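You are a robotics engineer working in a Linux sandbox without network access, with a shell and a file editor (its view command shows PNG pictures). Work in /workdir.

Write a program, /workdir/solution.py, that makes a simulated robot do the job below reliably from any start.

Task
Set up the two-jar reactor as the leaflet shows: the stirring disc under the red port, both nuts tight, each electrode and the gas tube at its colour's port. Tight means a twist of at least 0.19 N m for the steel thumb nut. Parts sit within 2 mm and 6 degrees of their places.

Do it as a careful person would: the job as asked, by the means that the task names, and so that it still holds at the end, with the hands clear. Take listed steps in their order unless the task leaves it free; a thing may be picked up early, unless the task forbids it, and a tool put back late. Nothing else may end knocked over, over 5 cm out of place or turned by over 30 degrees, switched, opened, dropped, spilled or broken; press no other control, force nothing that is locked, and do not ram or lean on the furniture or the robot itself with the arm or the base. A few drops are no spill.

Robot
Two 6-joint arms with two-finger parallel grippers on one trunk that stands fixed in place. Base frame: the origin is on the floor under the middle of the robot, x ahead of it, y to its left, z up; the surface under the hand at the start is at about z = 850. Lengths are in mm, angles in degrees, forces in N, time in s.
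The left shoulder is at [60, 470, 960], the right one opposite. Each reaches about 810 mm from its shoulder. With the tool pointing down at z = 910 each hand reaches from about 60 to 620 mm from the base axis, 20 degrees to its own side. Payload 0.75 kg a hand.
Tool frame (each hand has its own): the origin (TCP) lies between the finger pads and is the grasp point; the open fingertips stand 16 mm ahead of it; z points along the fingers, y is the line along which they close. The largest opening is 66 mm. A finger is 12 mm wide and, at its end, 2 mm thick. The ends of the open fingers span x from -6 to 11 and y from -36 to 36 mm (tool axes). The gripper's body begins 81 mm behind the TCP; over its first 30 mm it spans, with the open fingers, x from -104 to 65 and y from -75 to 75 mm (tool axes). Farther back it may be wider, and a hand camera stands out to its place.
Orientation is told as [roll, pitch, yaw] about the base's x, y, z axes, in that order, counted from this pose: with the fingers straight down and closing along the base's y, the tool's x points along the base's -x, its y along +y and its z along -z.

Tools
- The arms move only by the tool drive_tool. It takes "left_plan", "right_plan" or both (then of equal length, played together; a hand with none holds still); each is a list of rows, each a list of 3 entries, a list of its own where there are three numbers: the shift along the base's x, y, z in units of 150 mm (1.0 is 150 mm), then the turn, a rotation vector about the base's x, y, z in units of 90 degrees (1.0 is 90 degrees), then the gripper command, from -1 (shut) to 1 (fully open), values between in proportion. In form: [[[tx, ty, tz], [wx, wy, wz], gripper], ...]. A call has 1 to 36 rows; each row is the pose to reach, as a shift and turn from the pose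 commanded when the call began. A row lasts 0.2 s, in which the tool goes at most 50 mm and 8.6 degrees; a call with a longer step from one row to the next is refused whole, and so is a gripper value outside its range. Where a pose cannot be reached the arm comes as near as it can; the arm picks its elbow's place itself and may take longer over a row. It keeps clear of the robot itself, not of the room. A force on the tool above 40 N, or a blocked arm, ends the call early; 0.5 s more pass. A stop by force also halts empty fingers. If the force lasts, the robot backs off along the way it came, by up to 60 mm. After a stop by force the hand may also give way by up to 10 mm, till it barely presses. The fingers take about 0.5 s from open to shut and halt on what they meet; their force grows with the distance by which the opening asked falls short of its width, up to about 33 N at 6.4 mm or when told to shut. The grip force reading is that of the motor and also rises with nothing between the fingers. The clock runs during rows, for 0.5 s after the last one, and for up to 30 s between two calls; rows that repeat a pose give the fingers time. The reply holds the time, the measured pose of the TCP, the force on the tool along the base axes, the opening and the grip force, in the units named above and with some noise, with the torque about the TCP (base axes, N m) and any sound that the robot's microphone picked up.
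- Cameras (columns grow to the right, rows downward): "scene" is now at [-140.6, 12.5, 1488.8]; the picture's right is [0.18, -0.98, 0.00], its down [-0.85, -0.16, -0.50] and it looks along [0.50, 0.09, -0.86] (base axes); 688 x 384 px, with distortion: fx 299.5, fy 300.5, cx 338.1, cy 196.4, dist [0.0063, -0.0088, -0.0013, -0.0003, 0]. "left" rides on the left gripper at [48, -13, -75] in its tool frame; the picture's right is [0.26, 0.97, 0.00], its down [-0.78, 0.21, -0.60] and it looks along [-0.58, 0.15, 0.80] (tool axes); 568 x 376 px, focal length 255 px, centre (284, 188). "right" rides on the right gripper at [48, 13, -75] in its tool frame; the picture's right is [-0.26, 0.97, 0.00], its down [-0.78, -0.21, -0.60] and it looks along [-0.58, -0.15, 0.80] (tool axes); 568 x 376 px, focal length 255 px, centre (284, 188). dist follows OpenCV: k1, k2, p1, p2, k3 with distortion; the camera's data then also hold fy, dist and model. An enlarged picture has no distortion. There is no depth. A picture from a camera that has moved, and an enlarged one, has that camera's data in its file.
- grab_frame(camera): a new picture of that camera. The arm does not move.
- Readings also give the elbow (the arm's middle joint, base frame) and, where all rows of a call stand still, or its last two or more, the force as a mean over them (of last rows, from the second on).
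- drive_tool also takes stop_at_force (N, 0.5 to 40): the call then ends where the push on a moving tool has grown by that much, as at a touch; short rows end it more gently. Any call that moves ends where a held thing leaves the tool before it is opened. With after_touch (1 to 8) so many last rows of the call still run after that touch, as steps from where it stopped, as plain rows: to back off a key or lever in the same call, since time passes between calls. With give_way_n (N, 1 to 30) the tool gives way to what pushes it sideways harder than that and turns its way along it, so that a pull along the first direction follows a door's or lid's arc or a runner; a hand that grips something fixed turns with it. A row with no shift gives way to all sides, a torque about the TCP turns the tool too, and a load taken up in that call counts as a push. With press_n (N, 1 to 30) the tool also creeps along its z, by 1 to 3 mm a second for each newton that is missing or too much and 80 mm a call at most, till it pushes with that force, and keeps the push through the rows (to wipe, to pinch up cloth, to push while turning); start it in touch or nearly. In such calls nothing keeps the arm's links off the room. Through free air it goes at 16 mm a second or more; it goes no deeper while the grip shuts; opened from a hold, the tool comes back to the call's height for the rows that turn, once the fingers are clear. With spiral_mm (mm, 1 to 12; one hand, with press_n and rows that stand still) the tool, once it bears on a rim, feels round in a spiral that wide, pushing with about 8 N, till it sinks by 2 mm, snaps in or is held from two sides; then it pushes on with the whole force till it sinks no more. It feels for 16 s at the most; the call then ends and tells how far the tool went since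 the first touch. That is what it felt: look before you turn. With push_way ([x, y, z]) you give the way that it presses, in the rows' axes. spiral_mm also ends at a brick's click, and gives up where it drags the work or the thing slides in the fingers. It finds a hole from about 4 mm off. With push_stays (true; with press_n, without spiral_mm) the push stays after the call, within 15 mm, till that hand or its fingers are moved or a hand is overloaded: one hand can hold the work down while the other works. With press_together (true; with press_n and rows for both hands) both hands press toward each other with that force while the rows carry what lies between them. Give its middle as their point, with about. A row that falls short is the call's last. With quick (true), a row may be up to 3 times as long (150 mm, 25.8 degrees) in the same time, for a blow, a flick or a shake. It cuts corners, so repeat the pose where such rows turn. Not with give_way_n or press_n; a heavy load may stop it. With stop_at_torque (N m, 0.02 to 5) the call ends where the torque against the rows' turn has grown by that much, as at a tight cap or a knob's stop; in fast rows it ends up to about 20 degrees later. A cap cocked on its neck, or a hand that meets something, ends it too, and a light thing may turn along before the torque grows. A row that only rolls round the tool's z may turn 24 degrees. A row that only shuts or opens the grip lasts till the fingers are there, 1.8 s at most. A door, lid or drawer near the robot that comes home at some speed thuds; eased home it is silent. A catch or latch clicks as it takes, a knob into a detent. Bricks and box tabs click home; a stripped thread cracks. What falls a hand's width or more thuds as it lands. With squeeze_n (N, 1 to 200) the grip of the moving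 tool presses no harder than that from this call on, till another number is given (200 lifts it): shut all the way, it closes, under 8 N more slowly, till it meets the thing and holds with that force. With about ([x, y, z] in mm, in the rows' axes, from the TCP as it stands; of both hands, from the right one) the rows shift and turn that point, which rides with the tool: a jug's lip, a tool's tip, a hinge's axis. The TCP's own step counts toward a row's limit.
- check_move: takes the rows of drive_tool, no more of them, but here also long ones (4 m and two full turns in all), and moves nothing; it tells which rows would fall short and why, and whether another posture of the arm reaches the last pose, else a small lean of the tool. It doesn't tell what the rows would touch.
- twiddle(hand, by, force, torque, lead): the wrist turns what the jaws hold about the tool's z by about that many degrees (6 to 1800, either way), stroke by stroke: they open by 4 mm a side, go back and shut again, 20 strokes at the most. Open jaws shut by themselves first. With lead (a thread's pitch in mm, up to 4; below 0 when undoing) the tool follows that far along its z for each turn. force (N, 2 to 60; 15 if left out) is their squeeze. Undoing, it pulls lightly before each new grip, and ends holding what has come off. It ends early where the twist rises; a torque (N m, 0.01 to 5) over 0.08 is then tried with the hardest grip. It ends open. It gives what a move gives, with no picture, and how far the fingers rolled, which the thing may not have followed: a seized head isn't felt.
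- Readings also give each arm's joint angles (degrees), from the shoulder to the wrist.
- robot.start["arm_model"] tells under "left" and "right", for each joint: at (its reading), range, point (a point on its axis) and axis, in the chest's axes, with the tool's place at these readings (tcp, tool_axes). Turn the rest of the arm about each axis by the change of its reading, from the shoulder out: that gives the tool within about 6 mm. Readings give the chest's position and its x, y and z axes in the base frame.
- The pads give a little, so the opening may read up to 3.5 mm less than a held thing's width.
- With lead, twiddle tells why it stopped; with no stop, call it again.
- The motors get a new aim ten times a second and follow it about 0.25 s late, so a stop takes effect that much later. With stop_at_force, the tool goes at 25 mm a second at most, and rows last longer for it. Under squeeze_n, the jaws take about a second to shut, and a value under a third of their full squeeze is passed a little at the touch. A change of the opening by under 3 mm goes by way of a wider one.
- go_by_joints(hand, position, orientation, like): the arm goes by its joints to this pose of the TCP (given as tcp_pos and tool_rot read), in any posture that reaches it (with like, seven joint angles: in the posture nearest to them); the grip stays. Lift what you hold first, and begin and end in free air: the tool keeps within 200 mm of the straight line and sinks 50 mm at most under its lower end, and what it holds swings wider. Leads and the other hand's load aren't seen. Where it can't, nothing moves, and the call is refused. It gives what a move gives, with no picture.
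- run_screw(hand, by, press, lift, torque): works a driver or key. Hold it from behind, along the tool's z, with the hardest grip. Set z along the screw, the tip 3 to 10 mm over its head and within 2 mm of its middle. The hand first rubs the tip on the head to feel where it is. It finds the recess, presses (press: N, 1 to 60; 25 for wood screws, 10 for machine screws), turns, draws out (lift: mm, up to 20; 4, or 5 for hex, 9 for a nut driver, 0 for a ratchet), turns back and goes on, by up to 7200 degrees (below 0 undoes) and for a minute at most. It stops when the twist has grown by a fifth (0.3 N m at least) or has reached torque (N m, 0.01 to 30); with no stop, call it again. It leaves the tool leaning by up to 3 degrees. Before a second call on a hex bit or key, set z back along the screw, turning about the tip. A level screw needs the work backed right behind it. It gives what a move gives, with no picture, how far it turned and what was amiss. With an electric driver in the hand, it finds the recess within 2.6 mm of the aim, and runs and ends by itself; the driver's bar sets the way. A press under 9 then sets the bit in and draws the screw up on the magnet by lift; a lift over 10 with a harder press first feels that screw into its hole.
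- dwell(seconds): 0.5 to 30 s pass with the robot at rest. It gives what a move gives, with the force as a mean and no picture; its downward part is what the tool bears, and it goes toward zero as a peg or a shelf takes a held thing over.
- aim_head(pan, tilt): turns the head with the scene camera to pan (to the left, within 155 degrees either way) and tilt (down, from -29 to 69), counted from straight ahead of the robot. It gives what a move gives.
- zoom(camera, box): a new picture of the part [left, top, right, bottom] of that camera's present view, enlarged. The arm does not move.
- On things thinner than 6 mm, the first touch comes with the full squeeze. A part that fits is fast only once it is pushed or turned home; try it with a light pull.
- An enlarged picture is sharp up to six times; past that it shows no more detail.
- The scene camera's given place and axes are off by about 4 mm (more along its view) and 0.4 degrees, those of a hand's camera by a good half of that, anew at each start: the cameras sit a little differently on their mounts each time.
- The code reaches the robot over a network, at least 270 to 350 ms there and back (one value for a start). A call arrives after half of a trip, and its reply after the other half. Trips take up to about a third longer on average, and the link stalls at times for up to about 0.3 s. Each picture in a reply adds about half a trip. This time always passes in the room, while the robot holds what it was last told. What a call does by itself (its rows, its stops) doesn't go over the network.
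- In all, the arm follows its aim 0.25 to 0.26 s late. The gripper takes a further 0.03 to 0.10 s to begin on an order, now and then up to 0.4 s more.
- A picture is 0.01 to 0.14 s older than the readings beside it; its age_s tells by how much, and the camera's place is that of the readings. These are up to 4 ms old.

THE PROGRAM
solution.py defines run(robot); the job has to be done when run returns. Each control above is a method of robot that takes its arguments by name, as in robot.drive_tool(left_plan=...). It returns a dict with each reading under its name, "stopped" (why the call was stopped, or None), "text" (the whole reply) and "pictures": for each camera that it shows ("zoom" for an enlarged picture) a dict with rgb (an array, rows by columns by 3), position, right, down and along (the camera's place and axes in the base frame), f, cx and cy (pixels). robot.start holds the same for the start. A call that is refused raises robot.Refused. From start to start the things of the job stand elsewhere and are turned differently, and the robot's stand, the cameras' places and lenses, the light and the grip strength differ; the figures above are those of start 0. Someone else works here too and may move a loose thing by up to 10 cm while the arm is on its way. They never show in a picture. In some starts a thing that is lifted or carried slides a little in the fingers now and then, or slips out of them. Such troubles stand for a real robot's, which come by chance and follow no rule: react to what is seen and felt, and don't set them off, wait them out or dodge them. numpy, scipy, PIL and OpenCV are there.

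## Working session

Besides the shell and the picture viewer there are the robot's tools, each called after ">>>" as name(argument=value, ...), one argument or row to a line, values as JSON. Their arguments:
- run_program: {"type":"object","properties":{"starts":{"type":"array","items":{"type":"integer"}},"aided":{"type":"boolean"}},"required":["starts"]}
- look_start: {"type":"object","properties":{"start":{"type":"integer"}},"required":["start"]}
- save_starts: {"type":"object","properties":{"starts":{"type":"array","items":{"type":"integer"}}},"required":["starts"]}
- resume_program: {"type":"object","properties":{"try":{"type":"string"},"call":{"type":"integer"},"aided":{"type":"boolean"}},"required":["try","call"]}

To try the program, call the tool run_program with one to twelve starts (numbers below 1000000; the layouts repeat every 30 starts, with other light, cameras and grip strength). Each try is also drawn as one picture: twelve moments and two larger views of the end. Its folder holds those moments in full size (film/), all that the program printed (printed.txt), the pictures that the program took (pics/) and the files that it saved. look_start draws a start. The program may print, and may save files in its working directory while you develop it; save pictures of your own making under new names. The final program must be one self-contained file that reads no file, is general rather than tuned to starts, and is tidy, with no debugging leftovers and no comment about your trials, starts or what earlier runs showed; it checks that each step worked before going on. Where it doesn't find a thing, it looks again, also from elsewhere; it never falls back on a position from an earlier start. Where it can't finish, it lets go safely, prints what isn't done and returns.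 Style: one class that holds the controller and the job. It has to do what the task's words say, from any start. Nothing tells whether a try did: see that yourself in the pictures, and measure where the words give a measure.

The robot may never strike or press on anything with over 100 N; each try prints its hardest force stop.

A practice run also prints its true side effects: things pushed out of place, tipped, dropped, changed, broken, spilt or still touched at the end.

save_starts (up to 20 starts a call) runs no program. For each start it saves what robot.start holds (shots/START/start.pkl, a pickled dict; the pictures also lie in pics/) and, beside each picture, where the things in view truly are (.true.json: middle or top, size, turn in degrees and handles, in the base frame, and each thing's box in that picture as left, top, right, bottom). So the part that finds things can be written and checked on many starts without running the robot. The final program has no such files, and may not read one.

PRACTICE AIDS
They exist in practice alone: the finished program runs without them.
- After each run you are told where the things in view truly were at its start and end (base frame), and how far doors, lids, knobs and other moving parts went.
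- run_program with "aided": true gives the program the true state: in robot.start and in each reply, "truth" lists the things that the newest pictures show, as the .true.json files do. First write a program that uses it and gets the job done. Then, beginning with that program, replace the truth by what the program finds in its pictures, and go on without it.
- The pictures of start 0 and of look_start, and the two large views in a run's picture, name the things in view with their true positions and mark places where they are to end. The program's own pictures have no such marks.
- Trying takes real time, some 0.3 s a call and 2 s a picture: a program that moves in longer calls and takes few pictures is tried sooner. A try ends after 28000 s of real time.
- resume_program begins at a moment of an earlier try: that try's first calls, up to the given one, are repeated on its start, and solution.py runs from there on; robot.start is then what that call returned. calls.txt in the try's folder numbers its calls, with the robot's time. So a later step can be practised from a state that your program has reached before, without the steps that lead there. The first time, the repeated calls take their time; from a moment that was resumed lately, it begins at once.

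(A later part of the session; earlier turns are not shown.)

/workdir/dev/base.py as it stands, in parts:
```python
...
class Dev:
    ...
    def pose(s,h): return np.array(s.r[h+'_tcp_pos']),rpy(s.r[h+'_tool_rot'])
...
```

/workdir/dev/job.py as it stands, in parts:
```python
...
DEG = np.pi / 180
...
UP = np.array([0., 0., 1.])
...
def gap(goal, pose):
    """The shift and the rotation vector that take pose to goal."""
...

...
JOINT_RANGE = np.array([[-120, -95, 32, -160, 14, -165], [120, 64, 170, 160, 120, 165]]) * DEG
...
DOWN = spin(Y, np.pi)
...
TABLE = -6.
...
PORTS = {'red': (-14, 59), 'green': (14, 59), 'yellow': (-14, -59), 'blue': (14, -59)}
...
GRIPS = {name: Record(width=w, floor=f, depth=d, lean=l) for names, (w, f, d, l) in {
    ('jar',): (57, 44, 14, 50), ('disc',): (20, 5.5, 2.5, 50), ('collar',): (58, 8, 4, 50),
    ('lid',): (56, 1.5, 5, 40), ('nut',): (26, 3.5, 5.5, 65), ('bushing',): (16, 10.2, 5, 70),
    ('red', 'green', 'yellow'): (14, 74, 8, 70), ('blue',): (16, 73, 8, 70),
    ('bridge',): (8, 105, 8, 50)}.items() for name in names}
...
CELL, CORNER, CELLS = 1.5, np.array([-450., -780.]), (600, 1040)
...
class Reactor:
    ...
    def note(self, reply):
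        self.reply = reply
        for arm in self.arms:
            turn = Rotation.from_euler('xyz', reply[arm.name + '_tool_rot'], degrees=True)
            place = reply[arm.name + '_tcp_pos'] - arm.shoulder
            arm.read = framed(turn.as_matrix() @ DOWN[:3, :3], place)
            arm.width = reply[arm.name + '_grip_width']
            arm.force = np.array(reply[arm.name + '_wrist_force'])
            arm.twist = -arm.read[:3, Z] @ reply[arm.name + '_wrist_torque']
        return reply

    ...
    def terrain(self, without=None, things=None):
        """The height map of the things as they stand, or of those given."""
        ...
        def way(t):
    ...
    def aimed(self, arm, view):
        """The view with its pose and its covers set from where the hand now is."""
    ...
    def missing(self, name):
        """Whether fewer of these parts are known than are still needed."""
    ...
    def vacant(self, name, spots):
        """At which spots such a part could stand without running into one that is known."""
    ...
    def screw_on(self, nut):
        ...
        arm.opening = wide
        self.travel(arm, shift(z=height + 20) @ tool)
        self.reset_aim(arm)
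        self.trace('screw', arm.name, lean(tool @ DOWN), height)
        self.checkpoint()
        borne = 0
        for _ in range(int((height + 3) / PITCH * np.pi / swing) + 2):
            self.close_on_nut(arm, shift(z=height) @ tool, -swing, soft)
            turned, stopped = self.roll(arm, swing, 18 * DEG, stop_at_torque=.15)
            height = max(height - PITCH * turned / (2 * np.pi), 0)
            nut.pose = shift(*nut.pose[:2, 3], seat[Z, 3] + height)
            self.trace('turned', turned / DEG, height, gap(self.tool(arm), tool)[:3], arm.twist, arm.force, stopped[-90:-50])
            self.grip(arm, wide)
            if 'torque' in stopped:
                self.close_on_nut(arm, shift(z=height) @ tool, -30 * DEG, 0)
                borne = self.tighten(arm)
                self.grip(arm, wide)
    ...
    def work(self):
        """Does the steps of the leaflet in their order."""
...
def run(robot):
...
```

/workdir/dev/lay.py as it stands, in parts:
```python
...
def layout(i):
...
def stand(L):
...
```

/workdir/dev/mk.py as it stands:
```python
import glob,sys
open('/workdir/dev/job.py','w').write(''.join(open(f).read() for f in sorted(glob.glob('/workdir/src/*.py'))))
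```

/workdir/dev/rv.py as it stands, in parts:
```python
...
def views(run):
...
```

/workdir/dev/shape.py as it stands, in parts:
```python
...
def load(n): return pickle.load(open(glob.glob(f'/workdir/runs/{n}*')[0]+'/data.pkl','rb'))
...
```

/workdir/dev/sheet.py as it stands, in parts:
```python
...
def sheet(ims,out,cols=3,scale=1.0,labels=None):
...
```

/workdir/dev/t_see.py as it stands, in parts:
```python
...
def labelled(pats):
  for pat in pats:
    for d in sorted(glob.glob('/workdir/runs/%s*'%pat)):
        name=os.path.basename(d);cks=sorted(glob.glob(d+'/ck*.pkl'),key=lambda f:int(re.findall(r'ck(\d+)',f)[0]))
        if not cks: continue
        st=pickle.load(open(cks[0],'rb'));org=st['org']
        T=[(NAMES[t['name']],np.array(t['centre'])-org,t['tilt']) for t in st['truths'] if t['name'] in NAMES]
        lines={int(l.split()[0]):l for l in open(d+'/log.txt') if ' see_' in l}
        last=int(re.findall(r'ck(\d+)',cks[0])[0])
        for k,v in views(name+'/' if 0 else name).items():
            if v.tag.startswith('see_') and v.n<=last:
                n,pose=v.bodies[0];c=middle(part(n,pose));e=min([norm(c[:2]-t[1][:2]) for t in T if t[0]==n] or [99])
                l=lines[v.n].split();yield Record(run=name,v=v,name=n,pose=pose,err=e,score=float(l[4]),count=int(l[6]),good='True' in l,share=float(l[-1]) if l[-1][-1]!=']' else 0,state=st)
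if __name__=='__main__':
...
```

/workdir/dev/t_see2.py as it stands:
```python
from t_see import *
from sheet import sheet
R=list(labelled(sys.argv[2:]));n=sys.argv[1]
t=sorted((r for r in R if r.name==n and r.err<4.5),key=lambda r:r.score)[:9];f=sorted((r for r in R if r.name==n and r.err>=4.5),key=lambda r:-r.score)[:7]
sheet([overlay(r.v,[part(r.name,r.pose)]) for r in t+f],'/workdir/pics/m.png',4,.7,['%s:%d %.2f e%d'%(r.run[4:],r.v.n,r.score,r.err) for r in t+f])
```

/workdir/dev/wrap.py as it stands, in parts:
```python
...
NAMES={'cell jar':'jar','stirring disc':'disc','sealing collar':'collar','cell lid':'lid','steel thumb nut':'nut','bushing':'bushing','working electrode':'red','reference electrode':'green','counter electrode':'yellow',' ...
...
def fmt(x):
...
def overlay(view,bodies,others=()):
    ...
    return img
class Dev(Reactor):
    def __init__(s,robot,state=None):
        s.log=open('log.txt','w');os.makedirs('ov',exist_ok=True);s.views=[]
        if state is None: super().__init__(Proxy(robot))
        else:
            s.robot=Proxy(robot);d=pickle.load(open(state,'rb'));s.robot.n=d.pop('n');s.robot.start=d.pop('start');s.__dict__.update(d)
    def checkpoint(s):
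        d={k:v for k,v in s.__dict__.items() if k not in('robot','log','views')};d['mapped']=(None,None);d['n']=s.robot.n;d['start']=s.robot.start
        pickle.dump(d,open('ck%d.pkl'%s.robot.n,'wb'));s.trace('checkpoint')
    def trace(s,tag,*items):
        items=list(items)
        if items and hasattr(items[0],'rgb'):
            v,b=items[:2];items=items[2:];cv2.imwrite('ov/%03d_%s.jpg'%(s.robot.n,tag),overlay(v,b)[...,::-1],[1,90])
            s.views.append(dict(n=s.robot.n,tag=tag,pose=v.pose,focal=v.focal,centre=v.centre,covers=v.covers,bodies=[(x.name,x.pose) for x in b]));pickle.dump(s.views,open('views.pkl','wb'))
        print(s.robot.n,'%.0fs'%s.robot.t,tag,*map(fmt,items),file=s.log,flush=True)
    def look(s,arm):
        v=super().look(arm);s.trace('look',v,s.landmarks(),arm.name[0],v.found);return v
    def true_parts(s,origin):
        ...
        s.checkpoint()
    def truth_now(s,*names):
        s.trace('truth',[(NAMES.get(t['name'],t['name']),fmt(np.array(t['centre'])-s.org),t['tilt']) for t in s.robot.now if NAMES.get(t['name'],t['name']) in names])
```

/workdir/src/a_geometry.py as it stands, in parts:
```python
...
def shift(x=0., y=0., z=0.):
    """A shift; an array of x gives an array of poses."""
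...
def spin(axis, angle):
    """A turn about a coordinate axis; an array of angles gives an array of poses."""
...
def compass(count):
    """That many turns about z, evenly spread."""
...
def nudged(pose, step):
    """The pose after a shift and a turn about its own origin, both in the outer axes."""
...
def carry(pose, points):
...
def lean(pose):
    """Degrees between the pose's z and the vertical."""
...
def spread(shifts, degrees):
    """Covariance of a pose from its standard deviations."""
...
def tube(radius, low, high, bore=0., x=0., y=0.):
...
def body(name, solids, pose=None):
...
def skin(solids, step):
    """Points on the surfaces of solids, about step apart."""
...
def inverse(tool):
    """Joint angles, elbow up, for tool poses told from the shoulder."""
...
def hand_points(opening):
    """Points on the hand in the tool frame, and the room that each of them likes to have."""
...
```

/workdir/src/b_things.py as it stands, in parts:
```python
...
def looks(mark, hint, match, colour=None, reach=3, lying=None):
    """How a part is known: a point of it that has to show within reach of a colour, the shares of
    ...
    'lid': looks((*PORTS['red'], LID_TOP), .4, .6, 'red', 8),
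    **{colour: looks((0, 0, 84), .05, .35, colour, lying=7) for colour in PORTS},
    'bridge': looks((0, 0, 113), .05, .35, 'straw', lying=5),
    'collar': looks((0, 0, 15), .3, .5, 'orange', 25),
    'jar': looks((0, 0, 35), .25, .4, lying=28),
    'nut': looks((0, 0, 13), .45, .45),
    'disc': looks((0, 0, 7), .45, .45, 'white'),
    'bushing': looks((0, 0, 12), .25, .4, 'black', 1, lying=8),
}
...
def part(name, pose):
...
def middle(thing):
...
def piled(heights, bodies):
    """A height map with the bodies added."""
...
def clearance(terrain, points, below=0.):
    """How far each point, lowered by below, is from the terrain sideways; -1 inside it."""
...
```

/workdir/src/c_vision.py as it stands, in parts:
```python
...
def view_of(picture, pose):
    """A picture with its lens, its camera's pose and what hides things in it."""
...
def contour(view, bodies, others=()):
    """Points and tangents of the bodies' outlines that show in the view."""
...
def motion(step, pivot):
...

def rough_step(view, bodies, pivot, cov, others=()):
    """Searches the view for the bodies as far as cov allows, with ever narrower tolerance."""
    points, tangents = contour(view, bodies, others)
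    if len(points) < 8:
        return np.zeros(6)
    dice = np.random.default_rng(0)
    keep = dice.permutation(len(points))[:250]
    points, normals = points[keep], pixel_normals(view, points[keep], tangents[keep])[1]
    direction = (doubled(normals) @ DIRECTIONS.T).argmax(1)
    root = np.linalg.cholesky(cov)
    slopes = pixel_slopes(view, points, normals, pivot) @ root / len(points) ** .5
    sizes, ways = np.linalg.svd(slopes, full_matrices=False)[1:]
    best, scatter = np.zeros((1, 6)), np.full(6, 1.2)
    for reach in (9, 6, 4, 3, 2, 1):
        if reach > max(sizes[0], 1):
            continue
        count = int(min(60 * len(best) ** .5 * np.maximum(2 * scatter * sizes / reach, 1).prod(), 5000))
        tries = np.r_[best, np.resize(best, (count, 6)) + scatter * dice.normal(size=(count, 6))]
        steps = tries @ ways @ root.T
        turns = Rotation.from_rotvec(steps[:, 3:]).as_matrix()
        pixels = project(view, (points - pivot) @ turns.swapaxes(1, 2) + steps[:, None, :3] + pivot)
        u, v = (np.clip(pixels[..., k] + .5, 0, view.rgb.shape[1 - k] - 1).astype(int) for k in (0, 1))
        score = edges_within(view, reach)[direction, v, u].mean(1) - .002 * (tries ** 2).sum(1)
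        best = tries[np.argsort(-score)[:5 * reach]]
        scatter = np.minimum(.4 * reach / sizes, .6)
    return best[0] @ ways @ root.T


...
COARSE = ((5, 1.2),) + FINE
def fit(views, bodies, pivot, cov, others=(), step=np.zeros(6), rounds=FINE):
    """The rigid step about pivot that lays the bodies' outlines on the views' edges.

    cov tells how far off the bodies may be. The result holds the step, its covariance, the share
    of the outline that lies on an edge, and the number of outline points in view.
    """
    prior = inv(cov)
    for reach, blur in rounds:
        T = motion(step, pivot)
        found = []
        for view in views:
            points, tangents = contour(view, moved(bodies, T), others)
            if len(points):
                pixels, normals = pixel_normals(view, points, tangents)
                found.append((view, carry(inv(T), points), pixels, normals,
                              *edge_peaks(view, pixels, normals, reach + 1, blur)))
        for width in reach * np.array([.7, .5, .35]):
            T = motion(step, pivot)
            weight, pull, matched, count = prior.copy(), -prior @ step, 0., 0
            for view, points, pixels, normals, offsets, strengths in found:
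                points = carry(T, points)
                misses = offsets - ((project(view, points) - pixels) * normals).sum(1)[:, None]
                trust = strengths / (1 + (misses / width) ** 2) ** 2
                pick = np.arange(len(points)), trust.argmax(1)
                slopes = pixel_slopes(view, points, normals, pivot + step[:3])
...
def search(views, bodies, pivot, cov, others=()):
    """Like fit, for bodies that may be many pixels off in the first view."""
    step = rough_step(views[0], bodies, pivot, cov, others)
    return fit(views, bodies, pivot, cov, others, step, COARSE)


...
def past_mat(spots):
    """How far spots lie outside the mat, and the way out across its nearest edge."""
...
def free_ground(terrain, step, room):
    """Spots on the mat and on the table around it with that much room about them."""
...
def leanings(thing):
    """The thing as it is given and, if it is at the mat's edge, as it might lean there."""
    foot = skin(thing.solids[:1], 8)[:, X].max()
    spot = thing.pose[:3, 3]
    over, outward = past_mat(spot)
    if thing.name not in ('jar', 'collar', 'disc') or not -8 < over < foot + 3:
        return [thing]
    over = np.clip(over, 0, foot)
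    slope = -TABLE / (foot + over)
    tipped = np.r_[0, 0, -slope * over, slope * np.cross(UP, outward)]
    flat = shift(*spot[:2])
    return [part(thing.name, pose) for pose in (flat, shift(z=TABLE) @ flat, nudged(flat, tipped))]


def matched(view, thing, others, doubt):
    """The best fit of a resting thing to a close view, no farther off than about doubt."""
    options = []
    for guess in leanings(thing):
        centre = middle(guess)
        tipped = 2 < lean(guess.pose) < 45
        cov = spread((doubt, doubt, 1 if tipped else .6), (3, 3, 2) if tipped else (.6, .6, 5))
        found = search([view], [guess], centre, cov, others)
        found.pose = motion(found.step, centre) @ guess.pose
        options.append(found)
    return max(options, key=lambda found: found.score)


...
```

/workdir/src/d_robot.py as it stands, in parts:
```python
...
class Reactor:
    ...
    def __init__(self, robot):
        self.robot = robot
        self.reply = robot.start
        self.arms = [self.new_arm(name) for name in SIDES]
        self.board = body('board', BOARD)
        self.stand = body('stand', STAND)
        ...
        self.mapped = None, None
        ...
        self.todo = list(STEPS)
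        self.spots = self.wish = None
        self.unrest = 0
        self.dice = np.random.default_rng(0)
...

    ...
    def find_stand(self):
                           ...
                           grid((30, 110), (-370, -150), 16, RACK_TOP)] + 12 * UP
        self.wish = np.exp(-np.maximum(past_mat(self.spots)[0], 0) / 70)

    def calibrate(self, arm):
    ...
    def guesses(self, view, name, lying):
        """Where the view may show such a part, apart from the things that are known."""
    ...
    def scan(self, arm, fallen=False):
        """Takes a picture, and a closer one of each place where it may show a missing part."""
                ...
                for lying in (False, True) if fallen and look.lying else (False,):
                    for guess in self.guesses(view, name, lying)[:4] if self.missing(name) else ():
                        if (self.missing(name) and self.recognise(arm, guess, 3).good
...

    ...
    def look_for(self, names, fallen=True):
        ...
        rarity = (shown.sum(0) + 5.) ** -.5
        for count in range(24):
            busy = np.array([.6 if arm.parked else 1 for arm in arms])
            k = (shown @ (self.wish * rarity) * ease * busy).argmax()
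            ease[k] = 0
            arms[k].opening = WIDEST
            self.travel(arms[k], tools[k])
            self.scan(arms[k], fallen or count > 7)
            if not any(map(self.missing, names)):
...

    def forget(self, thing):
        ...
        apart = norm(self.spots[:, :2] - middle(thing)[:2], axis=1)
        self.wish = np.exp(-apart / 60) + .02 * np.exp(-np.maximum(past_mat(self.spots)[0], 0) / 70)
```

```bash
cd /workdir; python3 - <<'E'
def sub(p,a,b,n=1):
    s=open(p).read(); assert a in s,(p,a); open(p,'w').write(s.replace(a,b))
p='src/c_vision.py'
sub(p,'''def rough_step(view, bodies, pivot, cov, others=()):
    """Searches the view for the bodies as far as cov allows, with ever narrower tolerance."""
    points, tangents = contour(view, bodies, others)
    if len(points) < 8:
        return np.zeros(6)
''','''def leaders(points, apart, most):
    """The indices of the first few points that keep apart from each other."""
    rest, chosen = np.arange(len(points)), []
    while len(rest) and len(chosen) < most:
        chosen.append(rest[0])
        rest = rest[norm(points[rest] - points[rest[0]], axis=1) > apart]
    return chosen


def rough_steps(view, bodies, pivot, cov, others=()):
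    """Searches the view for the bodies as far as cov allows, with ever narrower tolerance."""
    points, tangents = contour(view, bodies, others)
    if len(points) < 8:
        return np.zeros((1, 6))
''')
sub(p,'''        best = tries[np.argsort(-score)[:5 * reach]]
        scatter = np.minimum(.4 * reach / sizes, .6)
    return best[0] @ ways @ root.T
''','''        tries = tries[np.argsort(-score)]
        best = np.r_[tries[leaders(tries * sizes, 3, 6)], tries[:5 * reach]]
        scatter = np.minimum(.4 * reach / sizes, .6)
    return best[leaders(best * sizes, 3, 5)] @ ways @ root.T
''')
sub(p,'''    step = rough_step(views[0], bodies, pivot, cov, others)
    return fit(views, bodies, pivot, cov, others, step, COARSE)
''','''    options = []
    for step in rough_steps(views[0], bodies, pivot, cov, others):
        options.append(fit(views, bodies, pivot, cov, others, step, COARSE))
        if options[-1].score > .68:
            break
    return max(options, key=lambda found: found.score - .004 * found.step @ inv(cov) @ found.step)
''')
sub(p,'''    found = []
    while len(order):
        k = order[0]
        found.append(part(name, shift(*spots[k]) @ poses[shares[:, k].argmax()]))
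        found[-1].share = best[k]
        order = order[norm(spots[order] - spots[k], axis=1) > .7 * GRIPS[name].width]
    return found
''','''    found = []
    for k in order[leaders(spots[order], .7 * GRIPS[name].width, 4)]:
        found.append(part(name, shift(*spots[k]) @ poses[shares[:, k].argmax()]))
        found[-1].share = best[k]
    return found
''')
sub(p,'''    """The thing as it is given and, if it is at the mat's edge, as it might lean there."""
''','''    """The thing as it is given and as it might else lie there: turned, or leaning off the mat."""
    if thing.name == 'bushing' and lean(thing.pose) > 45:
        centre = shift(*middle(thing))
        return moved_to(thing, centre @ compass(16) @ inv(centre) @ thing.pose)
''')
sub(p,"return [part(thing.name, pose) for pose in (flat, shift(z=TABLE) @ flat, nudged(flat, tipped))]","return moved_to(thing, (flat, shift(z=TABLE) @ flat, nudged(flat, tipped)))")
s=open(p).read()
s=s.replace("        return [thing]\n    over = np.clip","        return [thing.pose]\n    over = np.clip").replace("return moved_to(thing, centre @ compass(16) @ inv(centre) @ thing.pose)","return centre @ compass(16) @ inv(centre) @ thing.pose").replace("return moved_to(thing, (flat, shift(z=TABLE) @ flat, nudged(flat, tipped)))","return flat, shift(z=TABLE) @ flat, nudged(flat, tipped)")
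s=s.replace("    for guess in leanings(thing):\n","    for guess in (part(thing.name, pose) for pose in leanings(thing)):\n")
s=s.replace("The thing as it is given and as it might else lie there: turned, or leaning off the mat.","The poses that a thing may have at its place: lying any way round, or leaning off the mat.")
open(p,'w').write(s)
sub('src/d_robot.py',"self.guesses(view, name, lying)[:4] if","self.guesses(view, name, lying) if")
E
python3 dev/mk.py; cd dev; cat > t_x.py <<'E'
from t_see import *
R=[r for r in labelled(['023']) if r.name in('bushing','nut','disc','jar') and (r.err<4.5 or r.score>.33)]
rng=np.random.default_rng(1);out={}
t0=time.process_time()
for r in R:
    for k in range(3 if r.err<4.5 else 1):
        p=shift(*rng.normal(size=2)*2*(r.err<4.5))@r.pose
        if 2<lean(p)<45: p=shift(*p[:2,3])
        f=matched(r.v,part(r.name,p),[],3);out.setdefault((r.name,r.err<4.5),[]).append((round(f.score,2),r.run[9:]+':%d'%r.v.n))
for k,v in out.items(): print(k,len(v),' '.join('%.2f@%s'%x for x in sorted(v,reverse=not k[1])[:12]))
print(time.process_time()-t0)
E
python3 t_x.py
```

```text
bash:  5964 Killed                     python3 t_x.py
```

```bash
cd /workdir/dev; sed -i "s/,state=st)/)/" t_see.py; sed -i "s/^for k,v in out.items/    r.v.maps.clear()\nfor k,v in out.items/" t_x.py; python3 t_x.py
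```

```text
('jar', np.True_) 48 0.67@13:9 0.67@19:15 0.68@19:15 0.68@19:15 0.69@13:9 0.69@2:16 0.69@2:16 0.69@2:16 0.70@13:10 0.70@13:9 0.71@13:10 0.71@13:10
('nut', np.True_) 42 0.83@10:11 0.83@10:11 0.83@19:36 0.84@10:11 0.84@19:11 0.84@6:10 0.85@19:11 0.86@13:11 0.86@13:11 0.86@13:11 0.86@19:11 0.86@19:36
('disc', np.True_) 24 0.49@19:16 0.52@19:16 0.59@2:18 0.60@19:16 0.63@2:18 0.67@2:18 0.71@13:18 0.71@13:18 0.74@10:12 0.74@13:18 0.75@10:12 0.76@10:12
('bushing', np.True_) 78 0.31@2:45 0.34@2:45 0.35@2:45 0.43@2:31 0.45@2:31 0.46@2:31 0.68@4:11 0.68@4:11 0.69@13:19 0.70@4:11 0.72@13:96 0.72@13:96
('bushing', np.False_) 37 0.55@6:121 0.51@6:137 0.48@6:140 0.46@6:147 0.45@13:98 0.43@4:12 0.43@2:56 0.43@13:94 0.42@6:101 0.42@16:37 0.41@16:14 0.40@6:17
('disc', np.False_) 1 0.45@13:12
('nut', np.False_) 2 0.50@13:17 0.49@6:11
127.251747744
```

```bash
cd /workdir/dev; cat > t_y.py <<'E'
from t_see import *
from sheet import sheet
V=views('023_start2');ims=[]
for n in (45,31,56):
  v=V[n];best=[]
  for h in range(0,360,15):
    p=shift(69,-29,8)@spin(Z,h*DEG)@spin(Y,np.pi/2)@shift(0,0,-9);c=middle(part('bushing',p))
    f=search([v],[part('bushing',p)],c,spread((2,2,1),(6,6,6)));best.append((f.score,h,motion(f.step,c)@p))
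  b=max(best,key=lambda b:b[0]);print(n,b[0],b[1],fmt(b[2]),lean(b[2]),middle(part('bushing',b[2])),fmt(v.bodies[0][1]));ims.append(overlay(v,[part('bushing',b[2])]))
sheet(ims,'/workdir/pics/m.png',3,.9,['']*3)
E
python3 t_y.py; grep -h -A0 "" ../shots/2/pics/000_*.true.json | python3 -c "
import sys,re
s=sys.stdin.read()
for m in re.finditer(r'\{[^{}]*bushing[^{}]*\}',s): print(re.sub(r'\s+',' ',m.group(0)))" | head -4
```

```text
45 0.8493578904851623 165 [78.7 -29.0 8.3 169.6 89.1 -16.5] 90.84032296613378 [ 69.6 -27.5   8.1] [66.7 -30.3 0.1 -0.0 0.0 -0.0]
31 0.8378879254807672 165 [77.7 -30.7 8.2 179.0 87.5 -8.7] 92.45041937382126 [ 68.6 -28.8   7.7] [64.8 -29.6 0.0 -0.0 -0.0 0.0]
56 0.8487548526852013 180 [78.2 -29.1 7.5 1.9 87.0 178.1] 86.99988134326716 [ 69.1 -28.2   8.2] [50.7 -28.3 0.0 0.0 0.0 -0.0]
{"name": "bushing", "centre": [454.0, -19.0, 864.0], "size": [16.0, 16.0, 18.0], "yaw": -96.0, "tilt": 90, "foot_top_z": [854.0, 874.0], "box": [177, 173, 189, 189]}
{"name": "bushing", "centre": [309.0, 107.0, 865.0], "size": [16.0, 16.0, 18.0], "yaw": 59.0, "tilt": 0, "foot_top_z": [856.0, 874.0], "box": [295, 91, 310, 108]}
{"name": "bushing", "centre": [454.0, -19.0, 864.0], "size": [16.0, 16.0, 18.0], "yaw": -96.0, "tilt": 90, "foot_top_z": [854.0, 874.0]}
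{"name": "bushing", "centre": [309.0, 107.0, 865.0], "size": [16.0, 16.0, 18.0], "yaw": 59.0, "tilt": 0, "foot_top_z": [856.0, 874.0]}
```

View /workdir/pics/m.png

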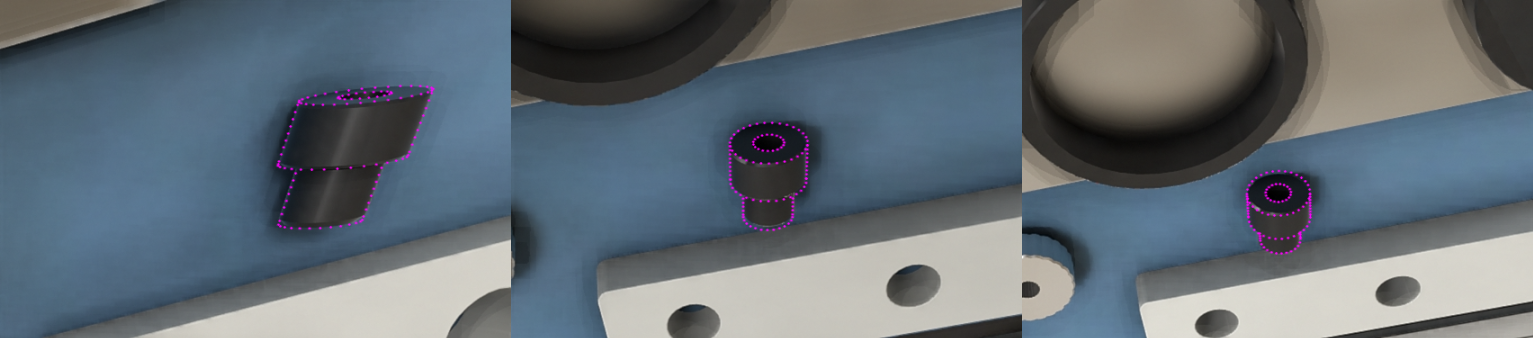

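```bash
cd /workdir/dev; python3 t_see2.py disc 023
```

```text
(no output)
```

View /workdir/pics/m.png

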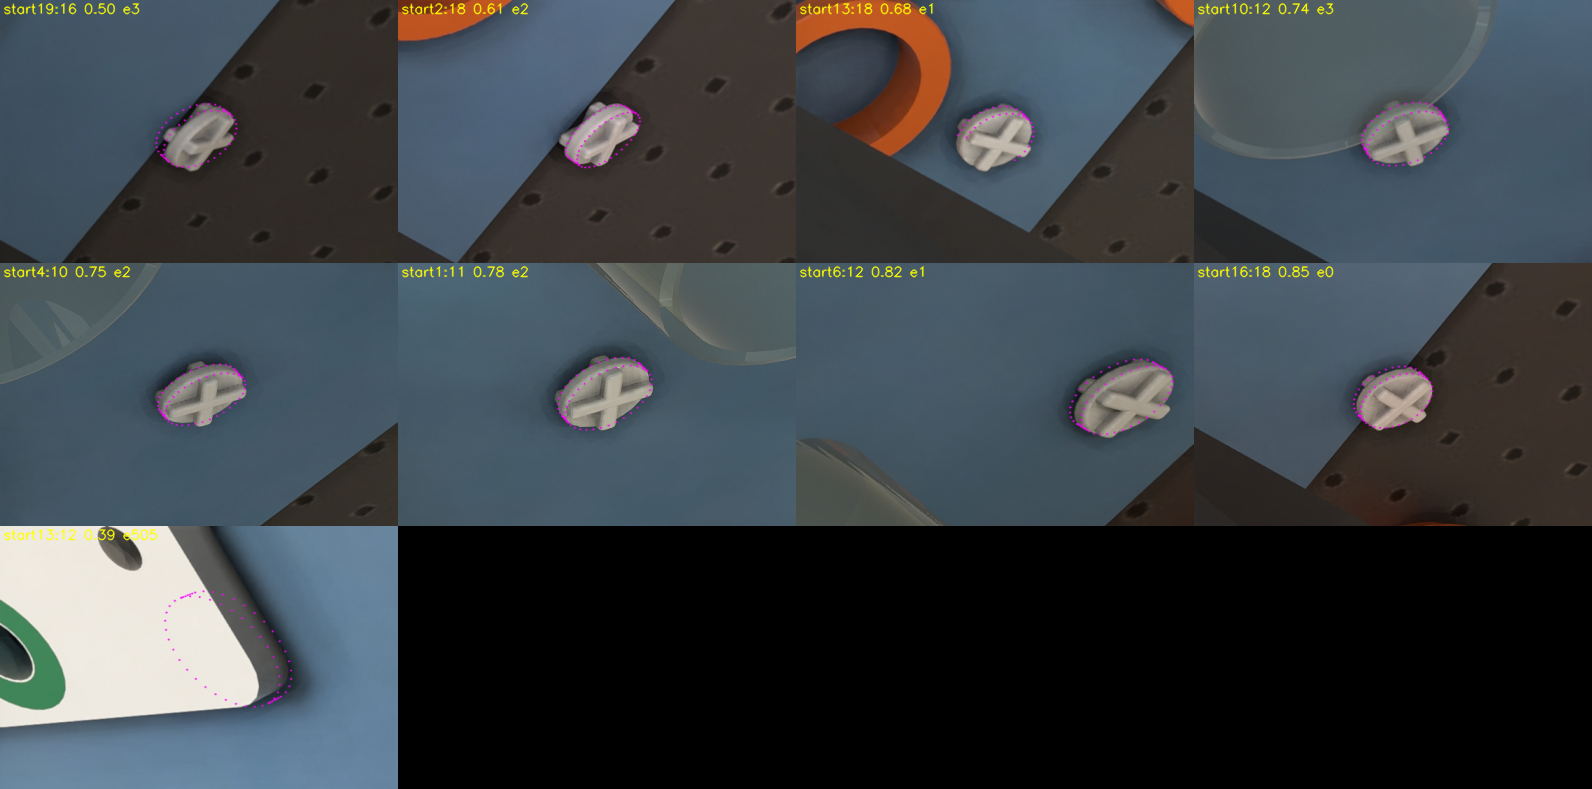

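```bash
cd /workdir; python3 - <<'E'
def sub(p,a,b,n=1):
    s=open(p).read(); assert a in s,(p,a); open(p,'w').write(s.replace(a,b))
p='src/b_things.py'
sub(p,"looks((0, 0, 84), .05, .35, colour, lying=7)","looks((0, 0, 84), .05, .45, colour, lying=7)")
sub(p,"looks((0, 0, 113), .05, .35, 'straw', lying=5)","looks((0, 0, 113), .05, .4, 'straw', lying=5)")
sub(p,"looks((0, 0, 35), .25, .4, lying=28)","looks((0, 0, 35), .25, .45, lying=28)")
sub(p,"looks((0, 0, 13), .45, .45)","looks((0, 0, 13), .45, .58)")
sub(p,"looks((0, 0, 7), .45, .45, 'white')","looks((0, 0, 7), .45, .47, 'white')")
sub(p,"looks((0, 0, 12), .25, .4, 'black', 1, lying=8)","looks((0, 0, 12), .25, .58, 'black', 1, lying=8)")
sub('src/c_vision.py',"cov = spread((doubt, doubt, 1 if tipped else .6), (3, 3, 2) if tipped else (.6, .6, 5))",
 "cov = spread((doubt, doubt, 1.2 if tipped else .6), (5, 5, 2) if tipped else (.6, .6, 6))")
p='src/d_robot.py'
sub(p,"        self.spots = self.wish = None\n","        self.spots = self.likely = self.wish = None\n")
sub(p,"        self.wish = np.exp(-np.maximum(past_mat(self.spots)[0], 0) / 70)\n","        self.likely = np.exp(-np.maximum(past_mat(self.spots)[0], 0) / 70)\n        self.wish = self.likely.copy()\n")
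sub(p,".02 * np.exp(-np.maximum(past_mat(self.spots)[0], 0) / 70)",".02 * self.likely")
sub(p,'''        for count in range(24):
''','''        for count in range(24):
            if count == 5:
                fallen, self.wish = True, self.wish + self.likely / 2
''')
sub(p,"self.scan(arms[k], fallen or count > 7)","self.scan(arms[k], fallen)")
E
python3 dev/mk.py; cat dev/fake.py dev/sim.py dev/lay.py
```

```text
from wrap import *
from lay import layout,stand
class FakeRobot:
    Refused=Exception
    def __init__(s,i): s.start=pickle.load(open(f'/workdir/shots/{i}/start.pkl','rb'))
class Fake(Reactor):
    def __init__(s,i):
        super().__init__(FakeRobot(i));L=layout(i);s.org=np.r_[stand(L),856];s.worst=[];s.rows=0
        s.robot.truth={k:t for k,t in enumerate(L)};s.loose=Dev.true_parts(s,s.org)
        for n,y in(('green',-175),('yellow',-235),('blue',-295),('red',-355),('bridge',0)):
            if not any(b.name==n for b in s.loose): s.loose.append(part(n,shift(37,-265,15) if n=='bridge' else shift(95,y,7 if n=='blue' else 5)))
        for arm in s.arms: arm.base=shift(*arm.shoulder-s.org);arm.read=shift(270,30*arm.side,210)@DOWN;arm.parked=True
        bases=[body('base',[tube(105,-110,-50),tube(70,-50,60)],arm.base) for arm in s.arms]
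        s.ground=piled(s.ground,[s.board,s.stand,s.shades[1],*bases])
    def send(s,arm,path,rest=0,**o):
        if len(path)>1:
            pts=hand_points(arm.opening)[0];s.worst.append(clearance(s.terrain(),carry(arm.base@np.array(path),pts)).min())
        s.rows+=len(path);arm.read=path[-1];arm.width=arm.opening
"""A crude kinematic stand-in for the robot: exercises the code paths without pictures."""
from fake import *
class Rob:
    Refused=Exception
    def __init__(s,i,owner): s.start=pickle.load(open(f'/workdir/shots/{i}/start.pkl','rb'));s.o=owner;s.n=0
    def reply(s):
        r=dict(s.start);r['stopped']=None;s.n+=1
        for a in s.o.arms:
            r[a.name+'_tcp_pos']=a.true[:3,3]+a.shoulder;r[a.name+'_tool_rot']=Rotation.from_matrix(a.true[:3,:3]@DOWN[:3,:3].T).as_euler('xyz',degrees=True);r[a.name+'_grip_width']=a.w
        return r
    def drive_tool(s,**k):
        for a in s.o.arms:
            if a.name+'_plan' in k:
                R=k[a.name+'_plan'];assert 1<=len(R)<=36;prev=a.true
                for t,w,g in R:
                    T=nudged(a.true,np.r_[np.array(t)*150,np.array(w)*90*DEG]);d=gap(T,prev);prev=T
                    assert norm(d[:3])<=50 and (norm(d[3:])<=8.6*DEG or (norm(d[3:])<24*DEG and norm(d[:3])<1e-6)),d
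                if a.held: 
                    low=(a.base@T@a.held.pose)[2,3]
                    if s.o.floor is not None and low<s.o.floor: T=shift(z=s.o.floor-low)@T
                a.true=T;a.w=max((g+1)*33,s.o.wmin)
        return s.reply()
    def go_by_joints(s,hand,position,orientation,like): return s.reply()
class Sim(Fake):
    def __init__(s,i):
        super().__init__(i);s.robot=Rob(i,s);s.floor=None;s.wmin=0
        for a in s.arms: a.true=a.read;a.w=66
    send=Reactor.send
    def picture(s,arm,points=None): return s.aimed(arm,view_of(s.robot.start['pictures'][arm.name],None))
    def examine(s,arm,thing,like): s.wmin=GRIPS[thing.name].width-1;s.floor=None;return True
    def measure_held(s,*a): return True
    def look(s,arm): return s.picture(arm)
    def insert(s,arm,seat,m): s.floor=seat[2,3];super().insert(arm,seat,m);s.floor=None
    def find(s,n): return [b for b in s.loose if b.name==n]
    def truth_now(s,*a): pass
    def trace(s,*a):
        if a[0] in s.show: print(s.robot.n,*[fmt(x) for x in a if not hasattr(x,'rgb')])
    show=()
import json,glob,numpy as np
def layout(i):
    T={}
    for f in sorted(glob.glob(f'/workdir/shots/{i}/pics/*.true.json')):
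        for t in json.load(open(f))['things']: T[(t['name'],tuple(t['centre']))]=t
    return list(T.values())
def stand(L):
    for n,o in (('set-up board',(20,0)),('salt bridge',(37,-265)),('reference electrode',(95,-175)),('working electrode',(95,-355)),('counter electrode',(95,-235))):
        b=[t for t in L if t['name']==n]
        if b: return np.array(b[0]['centre'][:2])-o
if __name__=='__main__':
  for i in range(20):
    L=layout(i);s=stand(L)
    if s is None: print(i,'?');continue
    dl=lambda p:int(np.hypot(p[0]-60,p[1]-470));dr=lambda p:int(np.hypot(p[0]-60,p[1]+470))
    g=lambda n:''.join('(%d,%d)'%tuple(np.array(t['centre'][:2])-s) for t in L if n in t['name'])
    print(i,s.astype(int),'L>Rwell',dl(s+[0,-52]),'R>green',dr(s+[14,59]),'nuts',dl(s+[0,98]),dr(s+[0,-98]),'|nut',g('nut'),'|bush',g('bush'),'|jar',g('jar'),'|col',g('collar'),'|d',g('disc'),'|lid',g('lid'))
```

```bash
cd /workdir/dev; rm -f fake.py t_plan.py a?.py; cat > sim.py <<'E'
"""A crude kinematic stand-in for the robot with perfect vision: exercises the code paths and the planner."""
from wrap import *
from lay import layout,stand
def perfect(*a,**k): return Record(step=np.zeros(6),cov=spread(.3,.1),score=.9,count=200)
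job.search=job.fit=perfect
job.matched=lambda view,thing,others,doubt:Record(**vars(perfect()),pose=thing.pose)
job.convincing=lambda *a:True
class Refused(Exception): pass
class Rob:
    Refused=Refused
    def __init__(s,i,owner): s.start=pickle.load(open(f'/workdir/shots/{i}/start.pkl','rb'));s.o=owner;s.n=0;s.t=0;s.pics=0
    def reply(s,stopped=None):
        r=dict(s.start);r['stopped']=stopped;s.n+=1
        for a in s.o.arms:
            r[a.name+'_tcp_pos']=a.true[:3,3]+a.shoulder;r[a.name+'_tool_rot']=Rotation.from_matrix(a.true[:3,:3]@DOWN[:3,:3].T).as_euler('xyz',degrees=True);r[a.name+'_grip_width']=a.w
            r[a.name+'_wrist_torque']=-a.true[:3,2]*(.4 if s.o.turns>6 else 0)
        return r
    def drive_tool(s,**k):
        stopped=None
        for a in s.o.arms:
            if a.name+'_plan' in k:
                R=k[a.name+'_plan'];assert 1<=len(R)<=36;prev=a.true;s.t+=.9+.2*len(R)
                for t,w,g in R:
                    T=nudged(a.true,np.r_[np.array(t)*150,np.array(w)*90*DEG]);d=gap(T,prev);prev=T
                    if not(norm(d[:3])<=50 and (norm(d[3:])<=8.6*DEG or (norm(d[3:])<24*DEG and norm(d[:3])<1e-6))): raise Refused('step %s'%fmt(d))
                    q=inverse(T)
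                    if (q<JOINT_RANGE[0]-.02).any() or (q>JOINT_RANGE[1]+.02).any(): s.o.note_once('range %s'%np.round(q/DEG))
                    if s.o.travelling:
                        P=hand_points(a.w)[0]
                        if a.held: P=np.r_[P,carry(a.held.pose,skin(a.held.solids,8))]
                        if clearance(s.o.terrain(),carry(a.base@T,P)).min()<0: s.o.note_once('touch at %s'%fmt(a.base@T))
                if a.held:
                    low=(a.base@T@a.held.pose)[2,3]
                    if s.o.floor is not None and low<s.o.floor: T=shift(z=s.o.floor-low)@T
                a.true=T;a.w=max((g+1)*33,s.o.wmin)
                if 'stop_at_torque' in k:
                    s.o.turns+=abs(Rotation.from_rotvec(np.array(R[1][1])*90*DEG).magnitude())*(len(R)-1)/6.283
                    if s.o.turns>6: stopped='torque'
        return s.reply(stopped)
    def go_by_joints(s,hand,position,orientation,like): return s.reply()
class Sim(Reactor):
    show=()
    def __init__(s,i):
        s.floor=None;s.wmin=0;s.turns=0;s.travelling=False;s.noted=-9;s.i=i
        super().__init__(Rob(i,s));L=layout(i);s.org=np.r_[stand(L),856]
        s.robot.truth={k:t for k,t in enumerate(L)};s.loose=Dev.true_parts(s,s.org)
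        for n,y in(('green',-175),('yellow',-235),('blue',-295),('red',-355),('bridge',0)):
            if not any(b.name==n for b in s.loose): s.loose.append(part(n,shift(37,-265,15) if n=='bridge' else shift(95,y,7 if n=='blue' else 5)))
        for b in s.loose:
            if b.name in PORTS: b.pose[2,3]=7 if b.name=='blue' else 5
            if b.name=='bridge': b.pose[2,3]=15
        for n,at in (('disc',(20,330)),('nut',(95,-105)),('nut',(95,105)),('bushing',(140,-220)),('bushing',(160,-170)),('bushing',(102,0)),('collar',(-28,225)),('jar',(70,180))):
            if s.missing(n) and s.vacant(n,np.array(at)): s.loose.append(part(n,shift(*at,0 if at[0]<127 else -6)))
        for arm in s.arms: arm.base=shift(*arm.shoulder-s.org);arm.true=arm.read=shift(270,30*arm.side,210)@DOWN;arm.parked=True;arm.w=66
        bases=[body('base',[tube(105,-110,-50),tube(70,-50,60)],arm.base) for arm in s.arms]
        s.ground=piled(s.ground,[s.board,s.shades[1],*bases]);s.unknown=[]
        s.spots=free_ground(s.terrain(things=[s.stand]),16,6)+12*UP;s.likely=np.ones(len(s.spots));s.wish=s.likely.copy()
    def survey(s): pass
    def note_once(s,m):
        if s.robot.n>s.noted+3: print('   !',s.robot.n,s.todo[0].name if s.todo else '',m)
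        s.noted=s.robot.n
    def travel(s,*a):
        s.travelling=True;super().travel(*a);s.travelling=False
    def picture(s,arm,*a): s.robot.pics+=1;return s.aimed(arm,view_of(s.robot.start['pictures'][arm.name],None))
    def take(s,way): s.wmin=GRIPS[way.thing.name].width-1;s.floor=None;super().take(way)
    def pull_out(s): s.wmin=0;super().pull_out()
    def screw_on(s,nut): s.wmin=25;s.turns=0;super().screw_on(nut);s.turns=0
    def look(s,arm): return s.picture(arm)
    def insert(s,arm,seat,m): s.floor=seat[2,3];super().insert(arm,seat,m);s.floor=None
    def trace(s,*a):
        if a[0]=='plan': s.plans.append('%s:%s%d/%d'%(a[1],a[2][0],a[3],a[4]))
        if a[0]=='pull': s.plans.append('pull%d'%min(a[3],999))
        if a[0] in s.show: print(s.robot.n,*[fmt(x) for x in a if not hasattr(x,'rgb')])
if __name__=='__main__':
    for i in sys.argv[1:]:
        t=time.process_time();s=Sim(int(i));s.plans=[];print('==',i,s.org[:2]);s.work();print(' '.join(s.plans),'| calls',s.robot.n,'pics',s.robot.pics,'t %d cpu %d'%(s.robot.t,time.process_time()-t),flush=True)
E
timeout 500 python3 sim.py 0 1
```

```text
== 0 [285.0  10.0]
The reactor is set up.
pull4 pull2 nut:r15/16 jar:l10/0 jar:l0/0 disc:l0/0 collar:l15/1 collar:l0/0 lid:r10/0 nut:l10/0 nut:r10/0 bushing:l0/0 bushing:l10/0 bushing:r-20/1 green:r30/4 red:r30/4 yellow:r5/0 blue:r-10/0 bridge:r20/2 | calls 649 pics 150 t 1112 cpu 66
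== 1 [435.0  60.0]
   ! 150 collar touch at [43.3 68.1 97.4 178.5 -0.5 -105.4]
Mishap: there is no way to take the nut.
Mishap: there is no way to take the nut.
Mishap: there is no way to take the nut.
Mishap: there is no way to take the nut.
Mishap: there is no way to take the nut.
Stopped while placing the nut: 5 attempts have failed.
Not done: nut, bushing, bushing, bushing, green, red, yellow, blue, bridge
pull3 pull2 jar:l20/1 jar:l0/0 disc:l0/0 collar:l20/2 collar:l0/0 lid:r-40/16 nut:l-5/2 | calls 306 pics 68 t 526 cpu 125
```

```bash
cd /workdir; cat > solution.py <<'E'
import sys
sys.path.insert(0,'/workdir/dev')
from wrap import *
def run(robot):
    Dev(robot).go()
E
python3 - <<'E'
p='/workdir/dev/wrap.py'; s=open(p).read()
s=s.replace("    def checkpoint(s):","""    def go(s,most=5):
        s.most=most
        try: s.work()
        except Enough: print('cut off at',s.todo[0].name if s.todo else 'end')
        print('%ds %d pics cpu %d'%(s.robot.t,s.robot.pics,time.process_time()))
    def let_go(s):
        s.most-=1
        if s.most<0 or s.robot.t>2600: raise Enough()
        super().let_go()
    def checkpoint(s):""").replace("class Dev(Reactor):","class Enough(Exception): pass\nclass Dev(Reactor):")
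s=s.replace("        print(s.robot.n,'%.0fs'%s.robot.t,tag,*map(fmt,items),file=s.log,flush=True)","        print(s.robot.n,'%.0fs'%s.robot.t,tag,*map(fmt,items),file=s.log,flush=True)\n        if tag=='trouble': s.truth_now(*NAMES.values(),'jar stand')")
s=s.replace("    def truth_now(s,*names):\n","    def truth_now(s,*names):\n        if not hasattr(s,'org'): return\n")
s=s.replace("if k not in('robot','log','views')}","if k not in('robot','log','views','ground')}").replace("s.__dict__.update(d)","s.__dict__.update(d);s.ground=piled(np.full(CELLS,TABLE,np.float32),[s.board,s.shades[1],*[body('base',[tube(105,-110,-50),tube(70,-50,60)],arm.base) for arm in s.arms]])")
open(p,'w').write(s)
E
cd dev; (nohup nice -n 19 python3 sim.py 2 3 4 5 6 7 8 9 10 11 12 13 14 15 16 17 18 19 > /workdir/sim.out 2>&1 &); df -h /workdir | tail -1; du -sh /workdir/runs
```

```text
/dev/vda        252G  6.3G   75G   8% /
4.9G	/workdir/runs
```

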